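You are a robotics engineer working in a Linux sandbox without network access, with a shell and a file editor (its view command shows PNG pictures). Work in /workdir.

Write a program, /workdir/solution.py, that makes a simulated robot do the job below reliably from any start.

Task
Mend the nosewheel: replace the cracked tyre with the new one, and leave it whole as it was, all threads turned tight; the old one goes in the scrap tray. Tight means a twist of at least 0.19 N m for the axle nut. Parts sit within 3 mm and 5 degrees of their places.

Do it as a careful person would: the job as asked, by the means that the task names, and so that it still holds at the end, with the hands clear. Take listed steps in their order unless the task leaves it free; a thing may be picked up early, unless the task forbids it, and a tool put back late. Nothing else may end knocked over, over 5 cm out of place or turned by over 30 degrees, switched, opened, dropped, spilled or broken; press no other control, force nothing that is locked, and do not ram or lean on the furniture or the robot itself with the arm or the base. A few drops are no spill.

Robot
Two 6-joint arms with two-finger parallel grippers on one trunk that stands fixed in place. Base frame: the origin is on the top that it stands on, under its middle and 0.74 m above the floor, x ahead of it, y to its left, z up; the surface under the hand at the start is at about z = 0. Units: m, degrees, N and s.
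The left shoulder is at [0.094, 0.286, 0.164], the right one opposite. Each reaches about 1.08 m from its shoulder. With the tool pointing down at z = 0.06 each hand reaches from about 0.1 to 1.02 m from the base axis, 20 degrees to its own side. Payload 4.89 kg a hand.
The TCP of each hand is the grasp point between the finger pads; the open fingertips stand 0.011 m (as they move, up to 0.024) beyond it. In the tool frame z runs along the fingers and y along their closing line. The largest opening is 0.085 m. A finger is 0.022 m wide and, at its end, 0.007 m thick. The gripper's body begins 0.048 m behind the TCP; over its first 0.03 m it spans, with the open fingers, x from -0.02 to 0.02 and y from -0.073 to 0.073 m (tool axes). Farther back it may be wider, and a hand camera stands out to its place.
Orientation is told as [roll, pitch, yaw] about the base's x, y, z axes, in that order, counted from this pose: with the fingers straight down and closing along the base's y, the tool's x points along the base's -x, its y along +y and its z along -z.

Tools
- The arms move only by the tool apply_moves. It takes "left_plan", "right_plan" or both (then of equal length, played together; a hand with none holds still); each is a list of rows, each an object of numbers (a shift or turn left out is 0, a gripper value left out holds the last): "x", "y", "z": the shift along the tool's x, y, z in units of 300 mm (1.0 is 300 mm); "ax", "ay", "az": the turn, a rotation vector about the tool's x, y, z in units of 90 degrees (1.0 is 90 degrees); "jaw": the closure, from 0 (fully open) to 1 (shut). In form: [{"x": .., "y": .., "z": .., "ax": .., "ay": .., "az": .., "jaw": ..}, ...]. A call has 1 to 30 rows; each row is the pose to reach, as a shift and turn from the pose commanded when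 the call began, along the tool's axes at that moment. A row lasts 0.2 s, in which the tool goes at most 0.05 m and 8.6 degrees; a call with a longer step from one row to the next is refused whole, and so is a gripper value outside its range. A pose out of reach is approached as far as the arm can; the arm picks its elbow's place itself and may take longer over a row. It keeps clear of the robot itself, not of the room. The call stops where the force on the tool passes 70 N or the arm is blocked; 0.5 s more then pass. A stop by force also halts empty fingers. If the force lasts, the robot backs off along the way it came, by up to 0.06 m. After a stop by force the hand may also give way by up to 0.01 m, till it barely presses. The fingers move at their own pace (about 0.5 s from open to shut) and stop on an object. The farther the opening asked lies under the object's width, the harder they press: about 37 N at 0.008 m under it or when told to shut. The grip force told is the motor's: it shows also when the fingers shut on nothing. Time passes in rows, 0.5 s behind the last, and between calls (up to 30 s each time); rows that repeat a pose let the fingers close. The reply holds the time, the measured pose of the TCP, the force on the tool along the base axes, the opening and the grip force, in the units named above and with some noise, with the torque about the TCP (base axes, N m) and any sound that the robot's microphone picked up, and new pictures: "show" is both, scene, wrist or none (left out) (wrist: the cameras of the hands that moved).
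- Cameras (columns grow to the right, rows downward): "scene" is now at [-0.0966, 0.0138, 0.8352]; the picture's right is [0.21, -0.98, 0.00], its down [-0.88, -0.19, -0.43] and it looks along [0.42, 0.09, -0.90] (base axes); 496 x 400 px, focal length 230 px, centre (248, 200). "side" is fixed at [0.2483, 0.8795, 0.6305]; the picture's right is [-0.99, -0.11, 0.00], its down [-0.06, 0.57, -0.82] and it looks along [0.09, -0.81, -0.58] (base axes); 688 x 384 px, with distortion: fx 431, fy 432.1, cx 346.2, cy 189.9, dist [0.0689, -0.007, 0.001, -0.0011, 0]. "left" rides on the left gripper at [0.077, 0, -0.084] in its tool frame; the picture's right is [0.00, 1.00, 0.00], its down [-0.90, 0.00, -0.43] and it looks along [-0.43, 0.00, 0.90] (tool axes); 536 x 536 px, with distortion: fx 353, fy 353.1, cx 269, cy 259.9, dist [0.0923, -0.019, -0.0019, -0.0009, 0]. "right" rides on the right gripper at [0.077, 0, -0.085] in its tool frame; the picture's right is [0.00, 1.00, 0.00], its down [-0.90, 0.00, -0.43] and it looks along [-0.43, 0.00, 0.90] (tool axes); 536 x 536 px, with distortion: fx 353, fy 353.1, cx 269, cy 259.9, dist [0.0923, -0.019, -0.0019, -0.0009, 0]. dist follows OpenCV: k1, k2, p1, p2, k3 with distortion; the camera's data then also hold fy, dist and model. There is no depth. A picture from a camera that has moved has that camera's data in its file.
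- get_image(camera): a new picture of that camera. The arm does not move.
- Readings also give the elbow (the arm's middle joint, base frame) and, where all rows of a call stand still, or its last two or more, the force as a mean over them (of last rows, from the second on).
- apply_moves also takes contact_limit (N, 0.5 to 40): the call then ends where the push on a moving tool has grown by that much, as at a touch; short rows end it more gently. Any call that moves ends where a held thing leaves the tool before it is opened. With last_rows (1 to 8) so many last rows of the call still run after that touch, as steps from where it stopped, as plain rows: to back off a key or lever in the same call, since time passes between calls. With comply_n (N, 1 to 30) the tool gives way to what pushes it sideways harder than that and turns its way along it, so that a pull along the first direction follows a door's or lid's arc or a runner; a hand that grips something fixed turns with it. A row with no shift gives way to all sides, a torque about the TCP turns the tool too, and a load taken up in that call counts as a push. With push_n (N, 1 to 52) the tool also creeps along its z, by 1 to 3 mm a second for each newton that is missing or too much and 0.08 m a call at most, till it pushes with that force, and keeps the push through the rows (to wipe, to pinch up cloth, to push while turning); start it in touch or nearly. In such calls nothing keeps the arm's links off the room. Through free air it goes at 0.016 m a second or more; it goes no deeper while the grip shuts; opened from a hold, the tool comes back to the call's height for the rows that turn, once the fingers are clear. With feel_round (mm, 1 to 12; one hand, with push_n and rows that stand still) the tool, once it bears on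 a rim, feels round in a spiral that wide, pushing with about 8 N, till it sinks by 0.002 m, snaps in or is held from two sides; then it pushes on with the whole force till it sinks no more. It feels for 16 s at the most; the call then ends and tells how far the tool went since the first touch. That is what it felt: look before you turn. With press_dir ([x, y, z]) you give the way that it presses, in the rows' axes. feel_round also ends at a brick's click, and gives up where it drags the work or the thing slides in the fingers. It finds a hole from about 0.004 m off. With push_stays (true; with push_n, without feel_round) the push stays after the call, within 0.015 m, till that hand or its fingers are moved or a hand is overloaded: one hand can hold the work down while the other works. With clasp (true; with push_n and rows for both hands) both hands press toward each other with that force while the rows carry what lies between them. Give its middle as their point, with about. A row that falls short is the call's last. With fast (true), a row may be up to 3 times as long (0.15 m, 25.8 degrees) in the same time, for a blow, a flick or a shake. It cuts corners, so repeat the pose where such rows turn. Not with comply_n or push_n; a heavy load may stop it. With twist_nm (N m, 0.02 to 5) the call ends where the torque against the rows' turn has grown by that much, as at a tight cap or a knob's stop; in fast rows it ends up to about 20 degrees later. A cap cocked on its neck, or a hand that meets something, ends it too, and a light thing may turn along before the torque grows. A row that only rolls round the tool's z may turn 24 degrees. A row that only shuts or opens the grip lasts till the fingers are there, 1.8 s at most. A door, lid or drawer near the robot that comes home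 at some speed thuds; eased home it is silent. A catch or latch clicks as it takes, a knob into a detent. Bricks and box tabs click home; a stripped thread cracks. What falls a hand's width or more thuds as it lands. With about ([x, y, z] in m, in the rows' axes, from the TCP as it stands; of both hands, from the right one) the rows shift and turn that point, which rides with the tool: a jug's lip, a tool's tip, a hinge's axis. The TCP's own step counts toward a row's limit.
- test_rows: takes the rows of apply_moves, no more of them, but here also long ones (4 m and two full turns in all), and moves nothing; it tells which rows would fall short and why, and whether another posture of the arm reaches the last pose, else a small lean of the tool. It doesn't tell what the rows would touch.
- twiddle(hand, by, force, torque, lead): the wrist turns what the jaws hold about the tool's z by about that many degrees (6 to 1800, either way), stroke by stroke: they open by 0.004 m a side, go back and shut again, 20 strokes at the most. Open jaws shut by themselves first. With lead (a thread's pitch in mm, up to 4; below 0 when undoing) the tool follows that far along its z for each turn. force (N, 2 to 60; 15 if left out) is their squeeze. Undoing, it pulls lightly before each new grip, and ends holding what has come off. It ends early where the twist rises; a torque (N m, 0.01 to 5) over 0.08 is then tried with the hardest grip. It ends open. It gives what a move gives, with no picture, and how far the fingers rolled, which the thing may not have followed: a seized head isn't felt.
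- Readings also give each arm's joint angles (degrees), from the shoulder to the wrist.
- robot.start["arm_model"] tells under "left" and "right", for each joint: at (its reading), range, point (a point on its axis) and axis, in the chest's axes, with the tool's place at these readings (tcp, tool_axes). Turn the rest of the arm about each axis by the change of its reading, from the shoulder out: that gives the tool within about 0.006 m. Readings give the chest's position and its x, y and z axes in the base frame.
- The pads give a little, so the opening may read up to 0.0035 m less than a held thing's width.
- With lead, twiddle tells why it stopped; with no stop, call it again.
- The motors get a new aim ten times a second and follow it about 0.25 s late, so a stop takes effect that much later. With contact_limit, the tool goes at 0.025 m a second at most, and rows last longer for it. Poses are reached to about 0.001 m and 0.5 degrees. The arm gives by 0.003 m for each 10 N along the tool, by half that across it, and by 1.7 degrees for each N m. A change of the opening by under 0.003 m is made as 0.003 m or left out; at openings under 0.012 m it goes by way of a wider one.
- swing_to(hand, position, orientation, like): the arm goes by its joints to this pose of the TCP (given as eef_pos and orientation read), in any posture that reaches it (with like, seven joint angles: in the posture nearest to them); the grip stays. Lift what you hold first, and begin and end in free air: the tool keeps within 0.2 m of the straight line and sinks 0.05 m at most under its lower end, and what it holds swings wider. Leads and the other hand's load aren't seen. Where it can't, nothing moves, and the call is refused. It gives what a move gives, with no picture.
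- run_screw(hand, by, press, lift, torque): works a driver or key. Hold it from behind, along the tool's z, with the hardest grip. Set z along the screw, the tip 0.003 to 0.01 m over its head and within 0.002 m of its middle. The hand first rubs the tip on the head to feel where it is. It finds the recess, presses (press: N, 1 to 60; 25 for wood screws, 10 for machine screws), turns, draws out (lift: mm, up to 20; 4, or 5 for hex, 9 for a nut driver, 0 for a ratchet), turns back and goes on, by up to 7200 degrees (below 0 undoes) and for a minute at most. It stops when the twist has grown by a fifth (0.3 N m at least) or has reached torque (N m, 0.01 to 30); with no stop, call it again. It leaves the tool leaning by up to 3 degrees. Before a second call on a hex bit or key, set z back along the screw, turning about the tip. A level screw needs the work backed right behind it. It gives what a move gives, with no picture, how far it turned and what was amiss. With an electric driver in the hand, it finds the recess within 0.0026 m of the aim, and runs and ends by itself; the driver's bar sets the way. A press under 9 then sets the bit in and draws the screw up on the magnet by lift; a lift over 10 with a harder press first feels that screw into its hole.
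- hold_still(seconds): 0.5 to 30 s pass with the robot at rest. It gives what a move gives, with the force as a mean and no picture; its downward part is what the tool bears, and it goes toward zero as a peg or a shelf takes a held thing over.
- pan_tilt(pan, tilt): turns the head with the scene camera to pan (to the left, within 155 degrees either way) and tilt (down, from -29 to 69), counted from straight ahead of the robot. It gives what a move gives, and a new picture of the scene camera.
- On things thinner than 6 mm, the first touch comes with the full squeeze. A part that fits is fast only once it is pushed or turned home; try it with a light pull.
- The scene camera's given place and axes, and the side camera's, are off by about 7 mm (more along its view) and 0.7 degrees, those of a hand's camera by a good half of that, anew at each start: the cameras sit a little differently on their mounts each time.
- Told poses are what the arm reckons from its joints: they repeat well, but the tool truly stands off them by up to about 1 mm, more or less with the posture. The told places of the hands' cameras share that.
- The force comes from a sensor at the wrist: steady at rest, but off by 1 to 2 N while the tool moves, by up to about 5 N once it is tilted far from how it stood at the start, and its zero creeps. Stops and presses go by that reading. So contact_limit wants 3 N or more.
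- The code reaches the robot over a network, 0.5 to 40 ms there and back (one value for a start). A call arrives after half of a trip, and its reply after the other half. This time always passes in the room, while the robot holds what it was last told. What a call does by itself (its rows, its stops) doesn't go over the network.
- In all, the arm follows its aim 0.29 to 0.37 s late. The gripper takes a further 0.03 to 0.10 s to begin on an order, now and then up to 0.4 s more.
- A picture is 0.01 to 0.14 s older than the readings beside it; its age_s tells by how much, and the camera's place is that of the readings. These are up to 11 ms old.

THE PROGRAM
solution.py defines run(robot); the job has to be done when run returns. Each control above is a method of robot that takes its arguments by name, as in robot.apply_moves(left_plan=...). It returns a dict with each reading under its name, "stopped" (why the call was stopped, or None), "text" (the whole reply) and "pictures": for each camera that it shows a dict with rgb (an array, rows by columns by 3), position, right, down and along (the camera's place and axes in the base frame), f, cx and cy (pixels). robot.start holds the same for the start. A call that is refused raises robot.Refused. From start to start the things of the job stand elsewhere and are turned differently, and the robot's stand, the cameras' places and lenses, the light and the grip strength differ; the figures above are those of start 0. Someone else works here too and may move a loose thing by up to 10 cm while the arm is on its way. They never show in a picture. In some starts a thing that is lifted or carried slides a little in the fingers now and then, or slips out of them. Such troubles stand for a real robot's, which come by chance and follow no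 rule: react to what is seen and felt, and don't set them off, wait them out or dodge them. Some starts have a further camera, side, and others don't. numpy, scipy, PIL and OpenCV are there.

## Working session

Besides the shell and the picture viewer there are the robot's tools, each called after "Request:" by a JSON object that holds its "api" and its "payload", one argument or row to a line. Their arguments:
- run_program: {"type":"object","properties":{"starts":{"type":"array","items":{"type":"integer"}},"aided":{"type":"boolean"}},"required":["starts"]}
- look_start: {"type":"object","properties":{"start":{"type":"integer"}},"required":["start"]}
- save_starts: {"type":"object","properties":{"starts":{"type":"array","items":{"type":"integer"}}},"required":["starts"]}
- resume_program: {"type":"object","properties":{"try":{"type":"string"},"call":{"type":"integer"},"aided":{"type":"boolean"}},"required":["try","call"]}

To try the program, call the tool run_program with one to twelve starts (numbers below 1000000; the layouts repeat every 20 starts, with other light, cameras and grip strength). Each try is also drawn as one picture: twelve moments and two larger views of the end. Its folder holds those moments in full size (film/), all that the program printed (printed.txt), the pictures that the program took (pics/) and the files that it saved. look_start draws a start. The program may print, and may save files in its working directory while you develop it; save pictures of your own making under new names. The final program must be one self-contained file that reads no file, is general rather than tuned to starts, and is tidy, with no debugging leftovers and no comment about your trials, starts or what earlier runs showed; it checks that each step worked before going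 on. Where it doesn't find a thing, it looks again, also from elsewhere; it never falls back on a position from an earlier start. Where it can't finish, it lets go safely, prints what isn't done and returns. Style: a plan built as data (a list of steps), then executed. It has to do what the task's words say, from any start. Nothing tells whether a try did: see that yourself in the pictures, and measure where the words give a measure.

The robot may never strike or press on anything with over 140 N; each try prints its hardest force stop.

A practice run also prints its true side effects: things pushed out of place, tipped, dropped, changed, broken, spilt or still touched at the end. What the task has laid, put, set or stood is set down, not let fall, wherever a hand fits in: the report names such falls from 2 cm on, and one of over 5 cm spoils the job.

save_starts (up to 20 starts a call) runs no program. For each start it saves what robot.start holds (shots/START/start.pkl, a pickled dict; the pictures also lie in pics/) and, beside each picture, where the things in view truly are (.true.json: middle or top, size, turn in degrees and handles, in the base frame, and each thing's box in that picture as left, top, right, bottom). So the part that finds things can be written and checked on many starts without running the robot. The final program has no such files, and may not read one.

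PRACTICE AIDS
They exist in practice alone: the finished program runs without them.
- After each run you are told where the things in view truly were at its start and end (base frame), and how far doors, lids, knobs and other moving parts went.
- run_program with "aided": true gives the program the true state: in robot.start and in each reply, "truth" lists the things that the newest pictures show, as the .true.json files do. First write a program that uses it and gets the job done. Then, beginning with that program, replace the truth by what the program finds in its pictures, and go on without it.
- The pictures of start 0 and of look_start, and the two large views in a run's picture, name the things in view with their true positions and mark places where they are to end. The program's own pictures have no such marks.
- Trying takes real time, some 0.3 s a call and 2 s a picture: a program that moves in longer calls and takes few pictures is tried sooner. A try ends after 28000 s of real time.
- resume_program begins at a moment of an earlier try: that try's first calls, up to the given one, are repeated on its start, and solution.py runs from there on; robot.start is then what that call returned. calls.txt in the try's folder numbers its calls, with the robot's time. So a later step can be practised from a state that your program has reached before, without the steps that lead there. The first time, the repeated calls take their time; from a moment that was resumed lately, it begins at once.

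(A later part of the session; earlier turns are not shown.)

```bash
cd /workdir; cat src/d_job.py
```

```text
# ---------------------------------------------------------------- the job

TRIES = 6
CLUTTER = 0.055             # the height of what may stand where the mat is not bare
LOOK_LEANS = (0, 12, 24)    # a positive lean raises the hand's camera
GRIP_LEANS = (0, 8, -8, 16, -16, 24, -24, 32)
TURNING_LEANS, STEEPEST = (-24, -12, 0), 66
STATIONS = ((0.3, -0.22, 0), (0.27, 0.0, 0), (0.27, 0.22, 0))      # x, y, yaw of the overhead looks
FURTHER_STATIONS = ((0.3, 0.2, 70), (0.27, 0.1, 180), (0.3, -0.15, -90))
FOLDED = (0.253, 0.66, [-10.0, 0.0, 45.0, 35.0, 90.0, 0.0])        # out, height, joints 2 to 7
PARKED = (0.588, 0.43, [15.0, 0.0, 60.0, 75.0, 90.0, 0.0])


class Job:
    def __init__(self, robot):
        self.robot = robot
        self.left, self.arm = Arm(robot, "left"), Arm(robot, "right")
        self.hub = self.leaflet = self.tray = None
        self.level = 0.0            # what the told heights at the wheel are off by
        self.mounted = {OLD_TYRE, RIM, SPACER, NUT, CAP}
        self.places = {}            # where the loose parts were last known to lie, by name
        self.bench = Patch(BENCH_MIDDLE, BENCH_HALF, 0.0, 0.005)
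        self.bare = np.zeros(self.bench.points.shape[:2])       # how far the bare mat reached from each point
        self.walls = (np.inf, -np.inf)                          # x of the wall ahead, y of the one to the right
        self.unsure = False         # whether something went wrong in the present step

    # ---- finding a way

    def room(self, places, but=None):
        """How far the bare mat reaches round these places."""
        room = self.bare[self.bench.cell(places)]
        for part in PARTS:
            if part.name in self.places and not (but and but.name == part.name):
                room = np.minimum(room, np.linalg.norm(places - self.places[part.name], axis=-1) - part.radius)
        return room

    def clear(self, pose, wheel=True):
        """Whether the arm at this pose keeps off walls, bench, leaflet, the other arm and the wheel."""
        balls = self.arm.balls(pose)
        if balls is None:
            return False
        flat, z, radii = balls[1][:, :2], balls[1][:, 2], balls[1][:, 3]
        gaps = [self.walls[0] - flat[:, 0] - radii, flat[:, 1] - self.walls[1] - radii,
                z - radii - CLUTTER * (self.room(flat, self.arm.load) < radii)]
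        balls = np.concatenate(balls)
        flat, z, radii = balls[:, :2], balls[:, 2], balls[:, 3]
        if self.leaflet:
            foot, lean = self.leaflet
            back, across = (flat - foot) @ unit(lean), abs((flat - foot) @ unit(lean + 90))
            before = (z * LEAFLET_LEAN - back * LEAFLET_TOP) / np.hypot(LEAFLET_LEAN, LEAFLET_TOP)
            off = np.max([before, back - LEAFLET_DEPTH, z - LEAFLET_TOP, 0 * z], axis=0)
            gaps.append(np.hypot(off, np.maximum(across - LEAFLET_HALF, 0)) - radii - 0.007)
        posts = [(self.left.base, 0.09, 0.1), (self.left.base, 0.075, 0.25)]
        if wheel and self.hub is not None:
            posts += [(self.hub, 0.046, 0.075), (self.hub, 0.015, 0.121 if CAP in self.mounted else AXLE_TOP)]
        for place, radius, top in posts:
            out = np.linalg.norm(flat - place, axis=1)
            gaps.append(np.hypot(np.maximum(out - radius, 0), np.maximum(z - top, 0)) - radii)
        return np.concatenate(gaps).min() > 0.008

    def route(self, goal):
        """The lowest clear way that ends over the goal and can go on down to it, or None."""
        arm = self.arm
        on_axle = self.hub is not None and apart(goal, self.hub) < 0.005
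        if not self.clear(goal, wheel=not on_axle):
            return None
        for height in np.arange(CRUISE, OVERHEAD, 0.05):
            way = [arm.aim.copy()] + between(arm.aim, goal, 0.03, 15.0)
            for pose in way:
                pose[2] = min(max(pose[2], height), arm.ceiling(pose))
            descent = between(way[-1], goal, 0.03, 15.0)
            if all(map(self.clear, way[1:])) and all(self.clear(pose, wheel=not on_axle) for pose in descent):
                return way if arm.reaches(way + descent) else None
        return None

    def handy_yaws(self, place):
        """The yaws that the hand can have at this place, the nearest to its present one first."""
        return sorted(self.arm.heading(place) + np.arange(-165, 166, 15), key=lambda yaw: abs(yaw - self.arm.aim[5]))

    def route_to(self, place, z, out=0.0, leans=(0,), yaws=None):
        """A route that takes the fingertips out ahead of this place, by the first lean and yaw that will do.

        The hand leans about its closing line."""
        for lean in leans:
            for yaw in yaws or self.handy_yaws(place):
                goal = upright(place + (out + 0.02 * np.sin(np.radians(lean))) * unit(yaw), z, yaw)
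                heading = self.arm.heading(goal)
                goal[4:] = lean, heading + wrap(yaw - heading)
                way = abs(goal[5] - heading) < 168 and self.route(goal)
                if way:
                    return way
        return None

    def travel(self, way, opening=None):
        if not way:
            raise Trouble("there is no clear way to go")
        if way[0][2] > self.arm.aim[2] + 0.005:
            self.arm.move(way[0])
        corners = [b for a, b, c in zip(way, way[1:], way[2:]) if abs(a[2] - 2 * b[2] + c[2]) > 0.001]
        self.arm.move(*corners, way[-1], way[-1], opening=opening)

    def look_down(self, place, radius, z=CRUISE):
        """A picture from above of a thing with this radius; None if the hand cannot get there."""
        way = self.route_to(place, z, sight(radius), LOOK_LEANS)
        if not way:
            return None
        self.travel(way)
        if self.arm.aim[2] > z + 0.005:
            self.arm.move_to_height(z)
        return self.arm.look()

    def overhead_views(self, stations):
        for x, y, yaw in stations:
            way = self.route(upright((x, y), OVERHEAD, yaw))
            if way:
                self.travel(way)
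                yield self.arm.look()

    def head_view(self):
        middle = BENCH_MIDDLE if self.hub is None else self.hub
        reply = self.robot.pan_tilt(pan=float(bearing(middle + [0.2, 0.0])), tilt=64.0)
        return View(reply["pictures"]["scene"])

    def wide_views(self):
        """Pictures of the bench from one place after another."""
        yield from self.overhead_views(STATIONS + FURTHER_STATIONS)
        yield self.head_view()

    # ---- getting ready

    def raise_hands(self):
        for arm in (self.arm, self.left):
            arm.move_to_height(OVERHEAD)
        self.left.swing(self.left.sense * self.left.read("joint angles")[0], *FOLDED)

    def find_wheel(self):
        self.hub = find_wheel(View(self.robot.start["pictures"]["scene"]))
        if self.hub is None:
            self.hub = next((hub for hub in map(find_wheel, self.wide_views()) if hub is not None), None)
        if self.hub is None:
            raise Trouble("the wheel is not in sight")

    def park_left_arm(self):
        """Turns the left arm backward, the way round on which its shoulder misses the wheel."""
        arm = self.left
        heading, to_hub = arm.sense * arm.read("joint angles")[0], self.hub - arm.base
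        in_the_way = np.linalg.norm(to_hub) < 0.235 and bearing(to_hub) < heading - 90
        goal = 165.0 if in_the_way else -165.0
        for step in np.linspace(heading, goal, 5)[1:]:
            arm.swing(step, *FOLDED)
        arm.swing(goal, *PARKED)

    def survey(self):
        """Finds the leaflet, the tray, the new tyre, the bare parts of the mat and the walls beyond it."""
        views = list(self.overhead_views(STATIONS))
        self.leaflet = find_leaflet(views)
        if not self.leaflet:
            views += self.overhead_views(FURTHER_STATIONS)
            self.leaflet = find_leaflet(views + [self.head_view()])
        bare = np.any([view.shows("mat", self.bench.points) for view in views], axis=0)
        self.bare = cv2.distanceTransform(np.uint8(bare), cv2.DIST_L2, 5) * self.bench.step
        mat = self.bench.points[self.bare > 0.015]
        self.walls = (mat[:, 0].max() + 0.06, mat[:, 1].min() - 0.06)
        for view in views:
            self.tray = find_tray(view) if self.tray is None else self.tray
            for place in find_part(view, NEW_TYRE, BENCH_MIDDLE, BENCH_HALF):
                self.places.setdefault(NEW_TYRE.name, place)

    def measure_wheel(self):
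        """Looks down on the rim from all round, which gives its place and the camera's offset; feels its height."""
        arm, terms, seen = self.arm, [], []
        for offset in (-135, -45, 45, 135, 90, 0, -90):
            guess = seen[0] if seen else self.hub
            yaw = arm.heading(guess) + offset
            goal = upright(guess + sight(RIM.radius) * unit(yaw), CRUISE + RIM.seat + RIM.brim - 0.01, yaw)
            way = len(seen) < 4 and self.route(goal)
            if not way:
                continue
            self.travel(way)
            view = arm.look()
            for place in find_part(view, RIM, guess, RIM.radius + 0.04, RIM.seat)[:1]:
                place = fit_outline(view, RIM, place, RIM.seat)
                if place is not None:
                    terms.append(np.c_[np.eye(2), -tool_axes(arm.pose())[:2, :2]])
                    seen.append(place)
        if len(seen) < 3:
            raise Trouble("the rim was not seen well from three sides")
        terms, seen = np.concatenate(terms), np.concatenate(seen)
        fit = np.linalg.lstsq(terms, seen, rcond=None)[0]
        self.hub = fit[:2]
        if abs(terms @ fit - seen).max() > 0.001:
            raise Trouble("the views of the rim disagree")
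        arm.lens[:2] += fit[2:]
        level = self.feel_top(CAP)
        if abs(level) > 0.006:
            raise Trouble("the cap's top was not felt where it was seen")
        self.level = level

    # ---- finding loose things

    def spot(self, view, part, middle, half):
        """The places in this view where the part may lie."""
        others = [place for name, place in self.places.items() if name != part.name]
        places = find_part(view, part, middle, half) if view else []
        return [place for place in places if all(apart(place, other) > 0.012 for other in others)]

    def examine(self, part, guess):
        """A view from above and how the part lies in it, if it lies near the guess."""
        for _ in range(3):
            view = self.look_down(guess, part.radius)
            for place in self.spot(view, part, guess, 0.16):
                was_bare = part.ring or self.bare[self.bench.cell(place)] > 0
                if apart(guess, place) > 0.012:
                    if was_bare:
                        break
                    continue
                lie = find_lie(view, part, place)
                if was_bare or lie.facing in ("up", "down"):
                    return view, lie
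            else:
                return None
            guess = place
        return None

    def locate(self, part):
        """Looks for the part where it last lay, then round there, then all over the bench."""
        def guesses():
            last = self.places.get(part.name)
            if last is not None:
                yield last
                yield from self.spot(self.look_down(last, 0.1, 0.3), part, last, 0.3)
            for view in self.wide_views():
                places = self.spot(view, part, BENCH_MIDDLE, BENCH_HALF)
                yield from sorted(places, key=lambda place: self.bare[self.bench.cell(place)] == 0)[:3]

        for guess in guesses():
            found = self.examine(part, guess)
            if found:
                self.places[part.name] = found[1].place
                return found
        raise Trouble(f"the {part.name} is not in sight")

    def locate_tray(self):
        """Finds the tray afresh; returns the view that shows it."""
        def views():
            if self.tray is not None:
                yield self.look_down(self.tray, 0.1, 0.33)
            yield from self.overhead_views(STATIONS + FURTHER_STATIONS)

        for view in filter(None, views()):
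            self.tray = find_tray(view)
            if self.tray is not None:
                return view
        raise Trouble("the tray is not in sight")

    # ---- gripping and laying down

    def seize(self, part, place, foot, **approach):
        """Comes down on the part and takes hold of it."""
        arm, z = self.arm, grip_height(part, foot)
        arm.gap = NARROW if part.ring else part.width + 0.016
        self.travel(self.route_to(place, z, **approach), arm.gap)
        arm.level = round(arm.aim[4])
        arm.lower(z, limit=7)
        if arm.pose()[2] > z + 0.013:
            raise Trouble(f"the fingers met something above the {part.name}")
        arm.grip(part.width if part.ring else 0.0)
        if not part.ring and not arm.spans(part):
            raise Trouble(f"the fingers did not close on the {part.name}")

    def holds(self):
        """Whether the load is in the hand; a tyre has to be seen round the fingers."""
        arm = self.arm
        part, pose = arm.load, arm.pose()
        if not part.ring:
            return arm.spans(part)
        points = circle_points(pose, [0.033, 0.036, 0.039], pose[2] - tip(part.width) + 0.009)
        points[..., :2] -= 0.02 * np.sin(np.radians(pose[4])) * unit(pose[5])
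        facing = unit(np.arange(72) * 5 - pose[5])[0] < -0.25
        return arm.look().shows(part.colour, points[facing]).mean() > 0.7

    def check_load(self):
        if not self.holds():
            raise Trouble(f"the {self.arm.load.name} is not in the hand")

    def release(self):
        self.arm.grip(self.arm.gap)
        self.arm.load = None

    def withdraw(self):
        arm = self.arm
        top = min(CRUISE, arm.ceiling(arm.aim))
        for z, pace in ((min(arm.aim[2] + 0.025, top), 0.01), (top, 0.045)):
            if z > arm.aim[2] + 0.002:
                arm.move_to_height(z, pace=pace, strict=False)

    def set_down(self, floor):
        """Lowers the load till it stands on the floor at this height, and lets go."""
        arm, part = self.arm, self.arm.load
        lean = np.radians(arm.aim[4])
        highest = floor + part.height + tip(part.width) + part.radius * abs(np.sin(lean))
        if not arm.lower(highest + 0.003, limit=6):
            arm.lower(floor + 0.015, pace=0.0015, limit=3.5)
        if arm.pose()[2] > highest:
            raise Trouble(f"something lies where the {part.name} was to go")
        self.places[part.name] = arm.pose()[:2] - 0.02 * np.sin(lean) * unit(arm.aim[5])
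        self.release()
        self.withdraw()

    def lay_aside(self):
        """Lays the load on bare mat, as near to the wheel as leaves room to work."""
        arm, part, flat = self.arm, self.arm.load, self.bench.points[..., :2]
        need, z = max(0.045, part.radius + 0.02), grip_height(part, 0.0) - 0.005
        distance = np.linalg.norm(flat - self.hub, axis=2)
        free = (self.room(flat, part) > need) & (distance > need + 0.07)
        free &= np.linalg.norm(flat - self.left.base, axis=2) > 0.2
        while free.any():
            place = flat[free][np.argmin(distance[free])]
            near = np.linalg.norm(flat - place, axis=2) < 0.025
            way = self.route_to(place, z - 0.015 * (arm.level > 45), leans=(arm.level,))
            if way and (arm.level == 0 or self.route_to(place, z)):
                self.travel(way)
                self.bare[near] = np.minimum(self.bare[near], 0.04)
                self.set_down(0.0)
                return
            free &= ~near
        raise Trouble(f"there is no room for the {part.name}")

    def free_grips(self, view, part, place, yaws):
        """The yaws at which the fingers miss the part's neighbours, and the shift that this needs."""
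        for out in (0.0, 0.006) if part.width > 1.9 * part.radius else ():
            fitting = [yaw for yaw in yaws if fingers_fit(view, part, place + out * unit(yaw), yaw)]
            if fitting:
                return {"yaws": fitting, "out": out}
        return {"yaws": yaws, "out": 0.0}

    def pick_up(self, part):
        """Lifts the part off the mat. One that lies awkwardly is first moved, or turned up by quarters."""
        arm = self.arm
        for _ in range(6):
            view, lie = self.locate(part)
            overturned = lie.facing in ("down", "aside")
            held = taken_across(part, lie) if overturned else part
            yaws = [lie.top + 180, lie.top] if lie.facing == "aside" else self.handy_yaws(lie.place)
            approach = self.free_grips(view, held, lie.place, yaws)
            self.seize(held, lie.place, 0.0, leans=TURNING_LEANS if overturned else GRIP_LEANS, **approach)
            arm.load = held
            if overturned:
                arm.level = STEEPEST
            self.withdraw()
            self.check_load()
            if lie.facing == "up" and arm.level == 0 and approach["out"] == 0:
                return
            self.lay_aside()
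        raise Trouble(f"the {part.name} cannot be taken from straight above")

    # ---- work at the axle

    def feel_top(self, part):
        """By how much the part's top on the axle stands higher than it should."""
        arm, opening = self.arm, 0.0 if part is CAP else 0.012
        z = part.seat + part.height + self.level + tip(opening)
        self.travel(self.route_to(self.hub, z), opening)
        if not arm.lower(z + 0.008):
            arm.lower(z - 0.008, pace=0.001, limit=3)
        excess = arm.pose()[2] - z
        self.withdraw()
        return excess

    def foot_on_axle(self, part):
        """The height at which the part is felt on the axle, or a tyre seen there; else None."""
        if part.ring:
            view = self.look_down(self.hub, part.radius, 0.22)
            return None if not view or fit_outline(view, part, self.hub, part.seat) is None else part.seat
        excess = self.feel_top(part)
        return part.seat + excess if excess > -0.004 else None

    def spin_range(self):
        """The lowest and highest yaw to which the hand can roll where it stands."""
        arm, ends = self.arm, []
        for side in (-1, 1):
            for extent in range(160, -161, -20):
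                way = between(arm.aim, upright(arm.aim, arm.aim[2], arm.heading(arm.aim) + side * extent), 1.0, 20.0)
                if all(self.clear(pose, wheel=False) for pose in way) and arm.reaches(way):
                    break
            ends.append(way[-1][5])
        if ends[1] - ends[0] < 50:
            raise Trouble("the hand has no room to turn the nut")
        return ends

    def regrip_nut(self, yaw, foot):
        arm = self.arm
        arm.grip(NUT.width + 0.01)
        arm.move(upright(self.hub, grip_height(NUT, foot + self.level), arm.aim[5]))
        arm.spin(yaw)
        arm.grip(0.0)
        if not arm.spans(NUT):
            raise Trouble("the fingers did not close on the nut")

    def unscrew(self, foot):
        """Turns the nut to the left, stroke by stroke, till it follows a light pull."""
        arm = self.arm
        low, high = self.spin_range()
        for _ in range(int(14 * 360 / (high - low))):
            self.regrip_nut(low, foot)
            arm.spin(high, lead=PITCH)
            foot = min(foot + PITCH * (high - low) / 360, THREAD_START)
            slack = arm.rest()
            arm.move_to_height(arm.aim[2] + 0.003)
            if slack - arm.rest() < 3.0:
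                return
            arm.move_to_height(arm.aim[2] - 0.003)
        raise Trouble("the nut does not come off its thread")

    def screw_on(self):
        """Turns the held nut to the right till it bears on the spacer."""
        arm, turned = self.arm, 0.0
        low, high = self.spin_range()
        while turned < 10 * 360:
            start = arm.aim[5]
            arm.move(upright(self.hub, arm.pose()[2] - 0.001, start))
            bears = arm.spin(low, lead=PITCH, pace=12.0, twist_nm=0.1)
            turned += start - arm.aim[5]
            if bears:
                self.regrip_nut(min(high, low + 200), max(THREAD_START - PITCH * turned / 360, NUT.seat))
                return
            self.regrip_nut(high, max(THREAD_START - PITCH * turned / 360, NUT.seat))
        raise Trouble("the nut does not take the thread")

    def tighten(self):
        arm, twist = self.arm, 0.0
        arm.rest()
        zero = arm.read("moment")[2]
        arm.spin(arm.aim[5] - 60, pace=2.0, twist_nm=0.7 * TIGHT)
        for _ in range(15):
            arm.spin(arm.aim[5] - 2.5)
            twist = max(twist, arm.read("moment")[2] - zero)
            if twist >= TIGHT:
                break
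        if twist < 0.8 * TIGHT:
            raise Trouble("the nut is not tight")

    def press_cap(self):
        arm = self.arm
        z = CAP.seat + CAP.height + self.level + tip(0.0)
        self.travel(self.route_to(self.hub, z), 0.0)
        arm.lower(z - 0.002, pace=0.002)
        for _ in range(16):
            arm.move_to_height(arm.aim[2] - 0.0015)
            if arm.heard("snap") or arm.read("force")[2] > 50:
                break
        self.withdraw()

    def take_off(self, part, foot):
        """Takes the uppermost part off the axle."""
        arm = self.arm
        self.seize(part, self.hub, foot + self.level)
        if part is NUT:
            self.unscrew(foot)
        arm.load = part
        arm.move_to_height(arm.aim[2] + 0.018, pace=0.001 if part is CAP else 0.004)
        arm.move_to_height(CRUISE, pace=0.012, contact_limit=15)
        self.check_load()

    def fetch(self, part):
        """Gets the part into the hand, from the axle or from wherever it lies."""
        foot = self.foot_on_axle(part) if self.unsure else part.seat if part in self.mounted else None
        if foot is None:
            self.mounted.discard(part)
            self.pick_up(part)
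        else:
            self.take_off(part, foot)
            self.mounted.discard(part)

    def thread_on(self, part):
        """Lowers the held part over the axle as far as it goes by itself."""
        foot = {NEW_TYRE: INNER_RIM_TOP - part.hold, NUT: THREAD_START, CAP: CAP.seat + 0.002}.get(part, part.seat)
        arm, z = self.arm, grip_height(part, foot + self.level)
        self.travel(self.route_to(self.hub, z))
        arm.lower(grip_height(part, AXLE_TOP + self.level) + 0.006)
        arm.lower(z - 0.004, pace=0.0015, limit=4)
        if arm.pose()[2] > z + 0.0025:
            arm.play([arm.aim] * 3, push_n=6, feel_round=4)
            arm.lower(z - 0.004, pace=0.0015, limit=4)
        if arm.pose()[2] > z + 0.0025:
            raise Trouble(f"the {part.name} does not go down the axle")
        self.places.pop(part.name, None)
        self.mounted.add(part)
        arm.load = None

    # ---- the steps of the plan

    def remove(self, part):
        self.fetch(part)
        self.lay_aside()

    def scrap(self, part):
        self.locate_tray()
        self.fetch(part)
        self.travel(self.route_to(self.tray, grip_height(part, TRAY_FLOOR) - 0.005, leans=GRIP_LEANS))
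        self.check_load()
        self.set_down(TRAY_FLOOR)
        place = find_ring(self.locate_tray(), part, self.tray, 0.12, TRAY_FLOOR)
        if place is None or apart(place, self.tray) > 0.035:
            raise Trouble(f"the {part.name} is not seen in the tray")

    def fit(self, part):
        self.fetch(part)
        self.thread_on(part)
        if part is NUT:
            self.screw_on()
            self.tighten()
        self.release()
        self.withdraw()
        if part is CAP:
            self.press_cap()
        foot = self.foot_on_axle(part)
        if foot is None or abs(foot - part.seat) > (0.0008 if part is CAP else 0.0015):
            raise Trouble(f"the {part.name} is not down in its place")

    def stand_clear(self):
        self.free_hand()
        next(self.overhead_views(STATIONS), None)

    # ---- carrying a step out

    def free_hand(self):
        """Lays down what the hand still holds, or lets go, and raises it."""
        arm = self.arm
        if arm.load and not self.holds():
            self.places[arm.load.name], arm.load = arm.pose()[:2], None
        if not arm.load:
            self.release()
        self.withdraw()
        if arm.load:
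            self.lay_aside()

    def attempt(self, title, step, *arguments):
        """Carries a step out, again if need be. Returns whether it worked."""
        self.unsure = False
        for _ in range(TRIES):
            try:
                if self.unsure:
                    self.free_hand()
                step(self, *arguments)
                return True
            except (Trouble, self.robot.Refused) as trouble:
                print(f"While trying to {title}: {trouble}.")
                self.unsure = True
        return False


PLAN = [
    ("raise the hands", Job.raise_hands),
    ("find the wheel", Job.find_wheel),
    ("fold the left arm away", Job.park_left_arm),
    ("survey the bench", Job.survey),
    ("measure the wheel", Job.measure_wheel),
    ("pull the cap off", Job.remove, CAP),
    ("unscrew the nut", Job.remove, NUT),
    ("lift the spacer off", Job.remove, SPACER),
    ("lift the outer rim off", Job.remove, RIM),
    ("put the cracked tyre into the tray", Job.scrap, OLD_TYRE),
    ("fit the new tyre", Job.fit, NEW_TYRE),
    ("fit the outer rim", Job.fit, RIM),
    ("fit the spacer", Job.fit, SPACER),
    ("screw the nut on tight", Job.fit, NUT),
    ("press the cap on", Job.fit, CAP),
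]


def run(robot):
    job, steps = Job(robot), list(PLAN)
    while steps and job.attempt(*steps[0]):
        del steps[0]
    undone = [title for title, *_ in steps]
    if not job.attempt("take the hands clear", Job.stand_clear):
        undone.append("take the hands clear")
    print("Not done: " + "; ".join(undone) if undone else "The nosewheel is mended.")
```

```bash
cd /workdir; cat dev/build.sh; cat dev/lg.sh; cat dev/x_drop.py; ls dev; ls runs | tail -20; ls runs/022_start40
```

```text
#!/bin/bash
cd /workdir; cat src/[a-z]_*.py > dev/clean.py
if [ "$1" = clean ]; then cp dev/clean.py solution.py; else cat dev/clean.py "$@" dev/debug.py > solution.py; fi
python3 -m pyflakes dev/clean.py 2>/dev/null; python3 -c "import runpy,os; os.chdir('/tmp'); runpy.run_path('/workdir/solution.py')"; wc -l dev/clean.py
#!/bin/bash
# lg.sh run from-pattern n
grep -A${3:-40} -m1 -E "$2" /workdir/runs/$1/log.txt | sed -E 's/the force on the tool changed by as much as/touch/; s/ conta=/ c=/' | cut -c1-${W:-135}


# fault injection: lets chosen parts fall once while they are carried over the mat
_travel = Job.travel
def _faulty_travel(self, way, opening=None):
    arm = self.arm
    if not hasattr(self, '_rng'):
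        self._rng = np.random.default_rng(); self._todo = {p.name: self._rng.integers(1, 3) for p in (CAP, NUT, SPACER, RIM)}
    if way and arm.load and arm.load.name in self._todo and arm.level == 0:
        self._todo[arm.load.name] -= 1
        if self._todo[arm.load.name] == 0:
            del self._todo[arm.load.name]
            f = self._rng.uniform(0.2, 1.0)
            near = apart(arm.aim, self.hub) < 0.01
            at = arm.aim + (way[-1] - arm.aim) * (f if near else 1 - f) * np.array([1, 1, 0, 0, 0, 0])
            arm.move(at)
            if apart(at, self.hub) > 0.09: arm.move_to_height(self._rng.uniform(0.09, 0.17))
            _log('=== DROP', arm.load.name)
            arm.grip(arm.load.width + 0.0045); arm.grip(0.0)
            raise Trouble('DROP')
    return _travel(self, way, opening)
Job.travel = _faulty_travel
build.sh
clean.py
col.py
col2.py
col3.py
debug.py
ed.py
kin.py
leaf.py
lg.sh
lib0.py
mont.py
show.sh
tl.py
truth.py
tv.py
x_drop.py
021_start26
021_start27
021_start28
021_start31
021_start32
021_start33
021_start34
021_start38
022_start40
022_start42
022_start43
022_start44
022_start46
022_start47
022_start48
022_start51
022_start52
022_start56
022_start58
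022_start59
calls.txt
film
film.png
log.txt
pics
printed.txt
solution.py
```

```bash
cd /workdir; for s in 40 43 56 59 44 46 51 42 48 58; do echo "=== $s"; cat runs/022_start$s/printed.txt | cut -c1-200 | head -30; done
```

```text
=== 40
While trying to unscrew the nut: DROP.
While trying to lift the outer rim off: DROP.
While trying to lift the outer rim off: stopped in row 3 (right hand): the held thing left the tool; the commanded pose is now the measured one.
While trying to fit the spacer: DROP.
While trying to press the cap on: DROP.
While trying to press the cap on: there is no room for the cap.
While trying to press the cap on: there is no room for the cap.
While trying to press the cap on: there is no room for the cap.
While trying to press the cap on: there is no room for the cap.
While trying to press the cap on: there is no room for the cap.
While trying to take the hands clear: there is no room for the cap.
While trying to take the hands clear: there is no room for the cap.
While trying to take the hands clear: there is no room for the cap.
While trying to take the hands clear: there is no room for the cap.
While trying to take the hands clear: there is no room for the cap.
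While trying to take the hands clear: there is no room for the cap.
Not done: press the cap on; take the hands clear
=== 43
While trying to fit the outer rim: DROP.
While trying to fit the outer rim: there is no room for the outer rim.
While trying to fit the outer rim: there is no room for the outer rim.
While trying to fit the outer rim: there is no room for the outer rim.
While trying to fit the outer rim: there is no room for the outer rim.
While trying to fit the outer rim: there is no room for the outer rim.
While trying to take the hands clear: there is no room for the outer rim.
While trying to take the hands clear: there is no room for the outer rim.
While trying to take the hands clear: there is no room for the outer rim.
While trying to take the hands clear: there is no room for the outer rim.
While trying to take the hands clear: there is no room for the outer rim.
While trying to take the hands clear: there is no room for the outer rim.
Not done: fit the outer rim; fit the spacer; screw the nut on tight; press the cap on; take the hands clear
=== 56
While trying to unscrew the nut: DROP.
While trying to lift the outer rim off: DROP.
While trying to fit the spacer: DROP.
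While trying to press the cap on: DROP.
While trying to press the cap on: there is no room for the cap.
While trying to press the cap on: there is no room for the cap.
While trying to press the cap on: there is no room for the cap.
While trying to press the cap on: there is no room for the cap.
While trying to press the cap on: there is no room for the cap.
While trying to take the hands clear: there is no room for the cap.
While trying to take the hands clear: there is no room for the cap.
While trying to take the hands clear: there is no room for the cap.
While trying to take the hands clear: there is no room for the cap.
While trying to take the hands clear: there is no room for the cap.
While trying to take the hands clear: there is no room for the cap.
Not done: press the cap on; take the hands clear
=== 59
While trying to unscrew the nut: DROP.
While trying to unscrew the nut: there is no room for the nut.
While trying to unscrew the nut: there is no room for the nut.
While trying to unscrew the nut: there is no room for the nut.
While trying to unscrew the nut: there is no room for the nut.
While trying to unscrew the nut: there is no room for the nut.
While trying to take the hands clear: there is no room for the nut.
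While trying to take the hands clear: there is no room for the nut.
While trying to take the hands clear: there is no room for the nut.
While trying to take the hands clear: there is no room for the nut.
While trying to take the hands clear: there is no room for the nut.
While trying to take the hands clear: there is no room for the nut.
Not done: unscrew the nut; lift the spacer off; lift the outer rim off; put the cracked tyre into the tray; fit the new tyre; fit the outer rim; fit the spacer; screw the nut on tight; press the cap o
=== 44
While trying to unscrew the nut: DROP.
While trying to unscrew the nut: there is no clear way to go.
While trying to unscrew the nut: there is no clear way to go.
While trying to unscrew the nut: there is no clear way to go.
While trying to unscrew the nut: there is no clear way to go.
While trying to unscrew the nut: there is no clear way to go.
Not done: unscrew the nut; lift the spacer off; lift the outer rim off; put the cracked tyre into the tray; fit the new tyre; fit the outer rim; fit the spacer; screw the nut on tight; press the cap o
=== 46
While trying to lift the spacer off: DROP.
While trying to fit the outer rim: DROP.
While trying to screw the nut on tight: DROP.
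While trying to screw the nut on tight: there is no clear way to go.
While trying to screw the nut on tight: there is no clear way to go.
While trying to screw the nut on tight: there is no clear way to go.
While trying to screw the nut on tight: there is no clear way to go.
While trying to screw the nut on tight: there is no clear way to go.
Not done: screw the nut on tight; press the cap on
=== 51
While trying to pull the cap off: DROP.
While trying to unscrew the nut: DROP.
While trying to unscrew the nut: there is no clear way to go.
While trying to unscrew the nut: there is no clear way to go.
While trying to unscrew the nut: there is no clear way to go.
While trying to unscrew the nut: there is no clear way to go.
While trying to unscrew the nut: there is no clear way to go.
Not done: unscrew the nut; lift the spacer off; lift the outer rim off; put the cracked tyre into the tray; fit the new tyre; fit the outer rim; fit the spacer; screw the nut on tight; press the cap o
=== 42
While trying to pull the cap off: DROP.
While trying to pull the cap off: the cap is not in sight.
While trying to pull the cap off: the cap is not in sight.
While trying to pull the cap off: the cap is not in sight.
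While trying to pull the cap off: the cap is not in sight.
While trying to pull the cap off: the cap is not in sight.
Not done: pull the cap off; unscrew the nut; lift the spacer off; lift the outer rim off; put the cracked tyre into the tray; fit the new tyre; fit the outer rim; fit the spacer; screw the nut on tigh
=== 48
While trying to unscrew the nut: DROP.
While trying to unscrew the nut: the nut is not in sight.
While trying to unscrew the nut: the nut is not in sight.
While trying to unscrew the nut: the nut is not in sight.
While trying to unscrew the nut: the nut is not in sight.
While trying to unscrew the nut: the nut is not in sight.
Not done: unscrew the nut; lift the spacer off; lift the outer rim off; put the cracked tyre into the tray; fit the new tyre; fit the outer rim; fit the spacer; screw the nut on tight; press the cap o
=== 58
While trying to fit the outer rim: stopped in row 3 (right hand): the held thing left the tool; the commanded pose is now the measured one.
While trying to fit the outer rim: DROP.
While trying to fit the spacer: DROP.
While trying to fit the spacer: the spacer is not in sight.
While trying to fit the spacer: the spacer is not in sight.
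While trying to fit the spacer: the spacer is not in sight.
While trying to fit the spacer: the spacer is not in sight.
While trying to fit the spacer: the spacer is not in sight.
Not done: fit the spacer; screw the nut on tight; press the cap on
```

```bash
cd /workdir; cat dev/debug.py; dev/build.sh
```

```text
# ======== development wrapper
import time as _time, traceback as _tb
_LOG = open('log.txt', 'w')
def _log(*a):
    print(*a, file=_LOG, flush=True)
def _f(v, n=1):
    return ' '.join(f'{x:.{n}f}' for x in v)
class _Proxy:
    def __init__(s, r):
        s._r = r; s.start = r.start; s.Refused = r.Refused; s.n = 0; s.pics = 0
    def __getattr__(s, name):
        def call(**kw):
            s.n += 1
            try: l = getattr(s._r, name)(**kw)
            except s.Refused as e:
                _log(f'   #{s.n} {name} REFUSED {e}'); raise
            if name == 'test_rows':
                if 'short' in l['text']: _log(f'   #{s.n} test', l['text'][:150])
                return l
            if name in ('get_image', 'pan_tilt'):
                s.pics += 1
                T = ['%s[%s]t%s' % (t['name'], _f(np.array(t['centre'])*1e3, 0), t.get('tilt')) for t in l.get('truth') or [] if 'centre' in t and t['name'] not in ('leaflet', 'duct tape')]
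                _log(f'   #{s.n} PIC {s.pics}', *T); return l
            h = 'left' if 'left_plan' in kw or kw.get('hand') == 'left' else 'right'
            opt = ' '.join(f'{k[:5]}={v:.3g}' for k, v in kw.items() if isinstance(v, (int, float)))
            ex = [x for x in l['text'].split('\n') if not x.startswith(('t:', 'left_', 'right_', 'chest', 'head pan')) and 'joints allow' not in x and x != l['stopped']]
            _log(f"   #{s.n} {h[0]} t{l['t']} p[{_f(np.array(l[h+'_eef_pos'])*1e3)}] o[{_f(l[h+'_orientation'])}] F[{_f(l[h+'_force'])}] Mz{l[h+'_moment'][2]} w{l[h+'_opening']*1e3:.1f} g{l[h+'_finger_force']:.0f} {opt}", 'STOP ' + l['stopped'].split(':', 1)[-1][:45] if l['stopped'] else '', ' | '.join(ex))
            return l
        return call
def _show(v):
    if isinstance(v, Part): return v.name
    if isinstance(v, (Arm,)): return v.side
    if isinstance(v, np.ndarray): return '[' + _f(v.ravel()[:3]*1e3) + ']'
    if isinstance(v, float): return f'{v:.4f}'
    if isinstance(v, (list, tuple)): return '(' + ','.join(_show(x) for x in v[:4]) + ')'
    if isinstance(v, (View, Job)) or callable(v): return ''
    return str(v)
def _trace(owner, name, fn):
    def w(*a, **k):
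        _log(f'>{name}', *[_show(x) for x in a])
        try: r = fn(*a, **k)
        except Trouble as e:
            _log(f'!{name}', e); raise
        if r is not None: _log(f'<{name}', _show(r))
        return r
    return w
_QUIET = ('room', 'handy_yaws', 'spot', 'attempt', 'holds', 'check_load', 'clear', 'route', 'route_to', 'travel', 'seat_height', 'overhead_views', 'wide_views', 'withdraw', 'release', 'look_down', '__init__') + tuple(globals().get('_MORE_QUIET', ()))
_orig = {}
for _n, _fn in list(vars(Job).items()):
    if callable(_fn) and _n not in _QUIET:
        _orig[_fn] = _trace(Job, _n, _fn); setattr(Job, _n, _orig[_fn])
PLAN = [(e[0], _orig.get(e[1], e[1]), *e[2:]) for e in PLAN]
for _n in ('find_lie', 'find_leaflet', 'find_tray', 'find_wheel'):
    globals()[_n] = _trace(None, _n, globals()[_n])
_run = run
def run(robot):
    try: _run(_Proxy(robot))
    except Exception:
        _log(_tb.format_exc()); raise
1089 dev/clean.py
```

Request:
{"api": "run_program", "payload": {
  "starts": [1000,1001,1002,1003,1004,1005,1006,1007,1008,1009,1010,1011]
}}

```text
start 1000: the program ran to its end; ended at 645 s after 406 calls; force stops 0; side effects: none; picture: runs/023_start1000/film.png
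truly, at the start (base frame, m): tyre middle [0.316, 0.383, 0.014], turned 31.0 degrees; outer rim middle [0.24, 0.18, 0.07], turned -90.0 degrees; axle spacer middle [0.24, 0.18, 0.089], turned -90.0 degrees; axle nut middle [0.24, 0.18, 0.099], turned -90.0 degrees; axle cap middle [0.24, 0.18, 0.113], turned -90.0 degrees; cracked tyre middle [0.24, 0.18, 0.057], turned -90.0 degrees; scrap tray top [0.27, -0.17, 0.004], turned -90.0 degrees; leaflet middle [0.589, 0.102, 0.133], turned -108.0 degrees; duct tape middle [0.69, 0.63, 0.024], turned -78.0 degrees
truly, at the end (base frame, m): tyre middle [0.24, 0.18, 0.057], turned 29.0 degrees; outer rim middle [0.24, 0.18, 0.07], turned -90.0 degrees; axle spacer middle [0.24, 0.18, 0.089], turned 119.0 degrees; axle nut middle [0.24, 0.18, 0.099], turned -9.0 degrees; axle cap middle [0.24, 0.18, 0.113], turned -91.0 degrees; cracked tyre middle [0.273, -0.171, 0.018], turned -96.0 degrees; scrap tray top [0.27, -0.17, 0.004], turned -90.0 degrees; scrap tray middle [0.27, -0.17, 0.015], turned -90.0 degrees
While trying to unscrew the nut: stopped in row 17 (right hand): the held thing left the tool; the commanded pose is now the measured one.
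The nosewheel is mended.

start 1001: the program ran to its end; ended at 562 s after 374 calls; force stops 0; side effects: none; picture: runs/023_start1001/film.png
truly, at the start (base frame, m): tyre middle [0.255, 0.4, 0.014], turned -91.0 degrees; outer rim middle [0.24, 0.18, 0.07], turned -90.0 degrees; axle spacer middle [0.24, 0.18, 0.089], turned -90.0 degrees; axle nut middle [0.24, 0.18, 0.099], turned -90.0 degrees; axle cap middle [0.24, 0.18, 0.113], turned -90.0 degrees; cracked tyre middle [0.24, 0.18, 0.057], turned -90.0 degrees; scrap tray top [0.27, -0.17, 0.004], turned -90.0 degrees; leaflet middle [0.551, 0.153, 0.133], turned -96.0 degrees; duct tape middle [0.69, 0.63, 0.024], turned -78.0 degrees; scrap tray middle [0.27, -0.17, 0.015], turned -90.0 degrees
truly, at the end (base frame, m): tyre middle [0.24, 0.18, 0.057], turned -99.0 degrees; outer rim middle [0.24, 0.18, 0.07], turned -90.0 degrees; axle spacer middle [0.24, 0.18, 0.089], turned -165.0 degrees; axle nut middle [0.24, 0.18, 0.099], turned -12.0 degrees; axle cap middle [0.24, 0.18, 0.113], turned -90.0 degrees; cracked tyre middle [0.272, -0.171, 0.018], turned -96.0 degrees; scrap tray top [0.27, -0.17, 0.004], turned -90.0 degrees; scrap tray middle [0.27, -0.17, 0.015], turned -90.0 degrees
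The nosewheel is mended.

start 1002: the program ran to its end; ended at 579 s after 404 calls; force stops 0; side effects: none; picture: runs/023_start1002/film.png
truly, at the start (base frame, m): tyre middle [0.156, 0.201, 0.014], turned -95.0 degrees; outer rim middle [0.24, -0.02, 0.07], turned -90.0 degrees; axle nut middle [0.24, -0.02, 0.099], turned -90.0 degrees; axle cap middle [0.24, -0.02, 0.113], turned -90.0 degrees; cracked tyre middle [0.24, -0.02, 0.057], turned -90.0 degrees; scrap tray top [0.27, -0.37, 0.004], turned -90.0 degrees; leaflet middle [0.569, -0.19, 0.133], turned -79.0 degrees; scrap tray middle [0.27, -0.37, 0.015], turned -90.0 degrees
truly, at the end (base frame, m): tyre middle [0.24, -0.021, 0.057], turned -101.0 degrees; outer rim middle [0.24, -0.02, 0.07], turned -89.0 degrees; axle nut middle [0.24, -0.02, 0.099], turned -31.0 degrees; axle cap middle [0.24, -0.02, 0.113], turned -76.0 degrees; cracked tyre middle [0.27, -0.369, 0.018], turned -163.0 degrees; scrap tray top [0.272, -0.367, 0.004], turned -90.0 degrees; leaflet middle [0.569, -0.19, 0.133], turned -79.0 degrees
The nosewheel is mended.

start 1003: the program ran to its end; ended at 597 s after 372 calls; force stops 0; side effects: none; picture: runs/023_start1003/film.png
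truly, at the start (base frame, m): tyre middle [0.367, 0.219, 0.014], turned -69.0 degrees; outer rim middle [0.24, 0.23, 0.07], turned -90.0 degrees; axle spacer middle [0.24, 0.23, 0.089], turned -90.0 degrees; axle nut middle [0.24, 0.23, 0.099], turned -90.0 degrees; axle cap middle [0.24, 0.23, 0.113], turned -90.0 degrees; cracked tyre middle [0.24, 0.23, 0.057], turned -90.0 degrees; scrap tray top [0.27, -0.12, 0.004], turned -90.0 degrees; leaflet middle [0.587, 0.084, 0.133], turned -92.0 degrees; duct tape middle [0.69, 0.68, 0.024], turned -78.0 degrees; scrap tray middle [0.27, -0.12, 0.015], turned -90.0 degrees
truly, at the end (base frame, m): tyre middle [0.24, 0.23, 0.057], turned -75.0 degrees; outer rim middle [0.24, 0.23, 0.07], turned -90.0 degrees; axle nut middle [0.24, 0.23, 0.099], turned -25.0 degrees; axle cap middle [0.24, 0.23, 0.113], turned -90.0 degrees; cracked tyre middle [0.273, -0.12, 0.018], turned -90.0 degrees; scrap tray top [0.27, -0.12, 0.004], turned -90.0 degrees; scrap tray middle [0.27, -0.12, 0.015], turned -90.0 degrees
The nosewheel is mended.

start 1004: the program ran to its end; ended at 607 s after 394 calls; force stops 0; side effects: none; picture: runs/023_start1004/film.png
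truly, at the start (base frame, m): tyre middle [0.292, 0.189, 0.014], turned 9.0 degrees; outer rim middle [0.19, 0.13, 0.07], turned -90.0 degrees; axle nut middle [0.19, 0.13, 0.099], turned -90.0 degrees; axle cap middle [0.19, 0.13, 0.113], turned -90.0 degrees; cracked tyre middle [0.19, 0.13, 0.057], turned -90.0 degrees; scrap tray top [0.22, -0.22, 0.004], turned -90.0 degrees; leaflet middle [0.517, -0.069, 0.133], turned -81.0 degrees; scrap tray middle [0.22, -0.22, 0.015], turned -90.0 degrees; stubby screwdriver middle [0.64, -0.51, 0.017], turned -110.0 degrees
truly, at the end (base frame, m): tyre middle [0.19, 0.13, 0.057], turned 14.0 degrees; outer rim middle [0.19, 0.13, 0.07], turned -90.0 degrees; axle nut middle [0.19, 0.13, 0.099], turned -101.0 degrees; axle cap middle [0.19, 0.13, 0.113], turned -75.0 degrees; cracked tyre middle [0.221, -0.221, 0.018], turned -88.0 degrees; scrap tray top [0.22, -0.22, 0.004], turned -90.0 degrees; leaflet middle [0.517, -0.069, 0.133], turned -81.0 degrees; scrap tray middle [0.22, -0.22, 0.015], turned -90.0 degrees
While trying to fit the spacer: the fingers did not close on the spacer.
The nosewheel is mended.

start 1005: the program ran to its end; ended at 628 s after 402 calls; force stops 0; side effects: none; picture: runs/023_start1005/film.png
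truly, at the start (base frame, m): tyre middle [0.112, 0.262, 0.014], turned 124.0 degrees; outer rim middle [0.24, 0.23, 0.07], turned -90.0 degrees; axle nut middle [0.24, 0.23, 0.099], turned -90.0 degrees; axle cap middle [0.24, 0.23, 0.113], turned -90.0 degrees; cracked tyre middle [0.24, 0.23, 0.057], turned -90.0 degrees; scrap tray top [0.27, -0.12, 0.004], turned -90.0 degrees; leaflet middle [0.511, 0.25, 0.133], turned -93.0 degrees; scrap tray middle [0.27, -0.12, 0.015], turned -90.0 degrees; duct tape middle [0.69, 0.68, 0.024], turned -78.0 degrees
truly, at the end (base frame, m): tyre middle [0.24, 0.23, 0.057], turned 128.0 degrees; outer rim middle [0.24, 0.23, 0.07], turned -120.0 degrees; axle nut middle [0.24, 0.23, 0.099], turned -15.0 degrees; axle cap middle [0.24, 0.23, 0.113], turned -89.0 degrees; cracked tyre middle [0.271, -0.12, 0.018], turned -90.0 degrees; scrap tray top [0.27, -0.12, 0.004], turned -90.0 degrees; scrap tray middle [0.27, -0.12, 0.015], turned -90.0 degrees
The nosewheel is mended.

start 1006: the program ran to its end; ended at 575 s after 377 calls; force stops 0; side effects: none; picture: runs/023_start1006/film.png
truly, at the start (base frame, m): tyre middle [0.215, 0.325, 0.014], turned 142.0 degrees; outer rim middle [0.24, 0.18, 0.07], turned -90.0 degrees; axle nut middle [0.24, 0.18, 0.099], turned -90.0 degrees; axle cap middle [0.24, 0.18, 0.113], turned -90.0 degrees; cracked tyre middle [0.24, 0.18, 0.057], turned -90.0 degrees; scrap tray top [0.27, -0.17, 0.004], turned -90.0 degrees; leaflet middle [0.538, 0.014, 0.133], turned -93.0 degrees; duct tape middle [0.69, 0.63, 0.024], turned -78.0 degrees
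truly, at the end (base frame, m): tyre middle [0.24, 0.18, 0.057], turned 135.0 degrees; outer rim middle [0.24, 0.18, 0.07], turned -90.0 degrees; axle nut middle [0.24, 0.18, 0.099], turned -25.0 degrees; axle cap middle [0.24, 0.18, 0.113], turned -91.0 degrees; cracked tyre middle [0.271, -0.171, 0.018], turned -95.0 degrees; scrap tray top [0.27, -0.17, 0.004], turned -90.0 degrees; scrap tray middle [0.27, -0.17, 0.015], turned -90.0 degrees
The nosewheel is mended.

start 1007: the program ran to its end; ended at 608 s after 385 calls; force stops 0; side effects: none; picture: runs/023_start1007/film.png
truly, at the start (base frame, m): tyre middle [0.18, 0.288, 0.014], turned 14.0 degrees; outer rim middle [0.24, 0.08, 0.07], turned -90.0 degrees; axle nut middle [0.24, 0.08, 0.099], turned -90.0 degrees; axle cap middle [0.24, 0.08, 0.113], turned -90.0 degrees; cracked tyre middle [0.24, 0.08, 0.057], turned -90.0 degrees; scrap tray top [0.27, -0.27, 0.004], turned -90.0 degrees; leaflet middle [0.557, -0.115, 0.133], turned -102.0 degrees; scrap tray middle [0.27, -0.27, 0.015], turned -90.0 degrees; stubby screwdriver middle [0.69, -0.56, 0.017], turned -110.0 degrees
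truly, at the end (base frame, m): tyre middle [0.24, 0.081, 0.057], turned 15.0 degrees; outer rim middle [0.24, 0.08, 0.07], turned -90.0 degrees; axle spacer middle [0.24, 0.08, 0.089], turned 151.0 degrees; axle nut middle [0.24, 0.08, 0.099], turned -24.0 degrees; axle cap middle [0.24, 0.08, 0.113], turned -150.0 degrees; cracked tyre middle [0.272, -0.271, 0.018], turned -97.0 degrees; scrap tray top [0.27, -0.27, 0.004], turned -90.0 degrees; scrap tray middle [0.27, -0.27, 0.015], turned -90.0 degrees; leaflet middle [0.557, -0.115, 0.133], turned -102.0 degrees
The nosewheel is mended.

start 1008: the program ran to its end; ended at 589 s after 374 calls; force stops 0; side effects: none; picture: runs/023_start1008/film.png
truly, at the start (base frame, m): tyre middle [0.276, 0.341, 0.014], turned 62.0 degrees; outer rim middle [0.24, 0.18, 0.07], turned -90.0 degrees; axle nut middle [0.24, 0.18, 0.099], turned -90.0 degrees; axle cap middle [0.24, 0.18, 0.113], turned -90.0 degrees; cracked tyre middle [0.24, 0.18, 0.057], turned -90.0 degrees; scrap tray top [0.27, -0.17, 0.004], turned -90.0 degrees; leaflet middle [0.519, -0.007, 0.133], turned -77.0 degrees
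truly, at the end (base frame, m): tyre middle [0.24, 0.18, 0.057], turned 59.0 degrees; outer rim middle [0.24, 0.18, 0.07], turned -90.0 degrees; axle nut middle [0.24, 0.18, 0.099], turned -72.0 degrees; axle cap middle [0.24, 0.18, 0.113], turned -105.0 degrees; cracked tyre middle [0.272, -0.173, 0.018], turned -96.0 degrees; scrap tray top [0.27, -0.17, 0.004], turned -90.0 degrees; scrap tray middle [0.27, -0.17, 0.015], turned -90.0 degrees
The nosewheel is mended.

start 1009: the program ran to its end; ended at 587 s after 380 calls; force stops 0; side effects: none; picture: runs/023_start1009/film.png
truly, at the start (base frame, m): tyre middle [0.372, 0.411, 0.014], turned -157.0 degrees; outer rim middle [0.19, 0.23, 0.07], turned -90.0 degrees; axle nut middle [0.19, 0.23, 0.099], turned -90.0 degrees; axle cap middle [0.19, 0.23, 0.113], turned -90.0 degrees; cracked tyre middle [0.19, 0.23, 0.057], turned -90.0 degrees; scrap tray top [0.22, -0.12, 0.004], turned -90.0 degrees; leaflet middle [0.478, 0.018, 0.133], turned -92.0 degrees; duct tape middle [0.64, 0.68, 0.024], turned -78.0 degrees; scrap tray middle [0.22, -0.12, 0.015], turned -90.0 degrees
truly, at the end (base frame, m): tyre middle [0.19, 0.23, 0.057], turned -150.0 degrees; outer rim middle [0.19, 0.23, 0.07], turned -90.0 degrees; axle nut middle [0.19, 0.23, 0.099], turned -30.0 degrees; axle cap middle [0.19, 0.23, 0.113], turned -87.0 degrees; cracked tyre middle [0.221, -0.123, 0.018], turned -89.0 degrees; scrap tray top [0.22, -0.12, 0.004], turned -90.0 degrees
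The nosewheel is mended.

start 1010: the program ran to its end; ended at 640 s after 399 calls; force stops 0; side effects: none; picture: runs/023_start1010/film.png
truly, at the start (base frame, m): tyre middle [0.477, 0.29, 0.014], turned 143.0 degrees; outer rim middle [0.24, 0.18, 0.07], turned -90.0 degrees; axle nut middle [0.24, 0.18, 0.099], turned -90.0 degrees; axle cap middle [0.24, 0.18, 0.113], turned -90.0 degrees; cracked tyre middle [0.24, 0.18, 0.057], turned -90.0 degrees; scrap tray top [0.27, -0.17, 0.004], turned -90.0 degrees; leaflet middle [0.526, -0.025, 0.133], turned -75.0 degrees; scrap tray middle [0.27, -0.17, 0.015], turned -90.0 degrees
truly, at the end (base frame, m): tyre middle [0.24, 0.18, 0.057], turned 142.0 degrees; outer rim middle [0.24, 0.18, 0.07], turned -90.0 degrees; axle nut middle [0.24, 0.18, 0.099], turned 75.0 degrees; axle cap middle [0.24, 0.18, 0.113], turned -76.0 degrees; cracked tyre middle [0.27, -0.171, 0.018], turned -95.0 degrees; scrap tray top [0.27, -0.17, 0.004], turned -90.0 degrees; scrap tray middle [0.27, -0.17, 0.015], turned -90.0 degrees
The nosewheel is mended.

start 1011: the program ran to its end; ended at 598 s after 378 calls; force stops 0; side effects: none; picture: runs/023_start1011/film.png
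truly, at the start (base frame, m): tyre middle [0.353, 0.258, 0.014], turned 9.0 degrees; outer rim middle [0.24, 0.08, 0.07], turned -90.0 degrees; axle nut middle [0.24, 0.08, 0.099], turned -90.0 degrees; axle cap middle [0.24, 0.08, 0.113], turned -90.0 degrees; cracked tyre middle [0.24, 0.08, 0.057], turned -90.0 degrees; scrap tray top [0.27, -0.27, 0.004], turned -90.0 degrees; leaflet middle [0.534, -0.094, 0.133], turned -96.0 degrees; scrap tray middle [0.27, -0.27, 0.015], turned -90.0 degrees
truly, at the end (base frame, m): tyre middle [0.24, 0.08, 0.057], turned 7.0 degrees; outer rim middle [0.24, 0.08, 0.07], turned -91.0 degrees; axle spacer middle [0.24, 0.08, 0.089], turned 178.0 degrees; axle nut middle [0.24, 0.08, 0.099], turned -21.0 degrees; axle cap middle [0.24, 0.08, 0.113], turned -77.0 degrees; cracked tyre middle [0.27, -0.272, 0.018], turned -96.0 degrees; scrap tray top [0.27, -0.27, 0.004], turned -90.0 degrees; scrap tray middle [0.27, -0.27, 0.015], turned -90.0 degrees; leaflet middle [0.534, -0.094, 0.133], turned -96.0 degrees
The nosewheel is mended.
```

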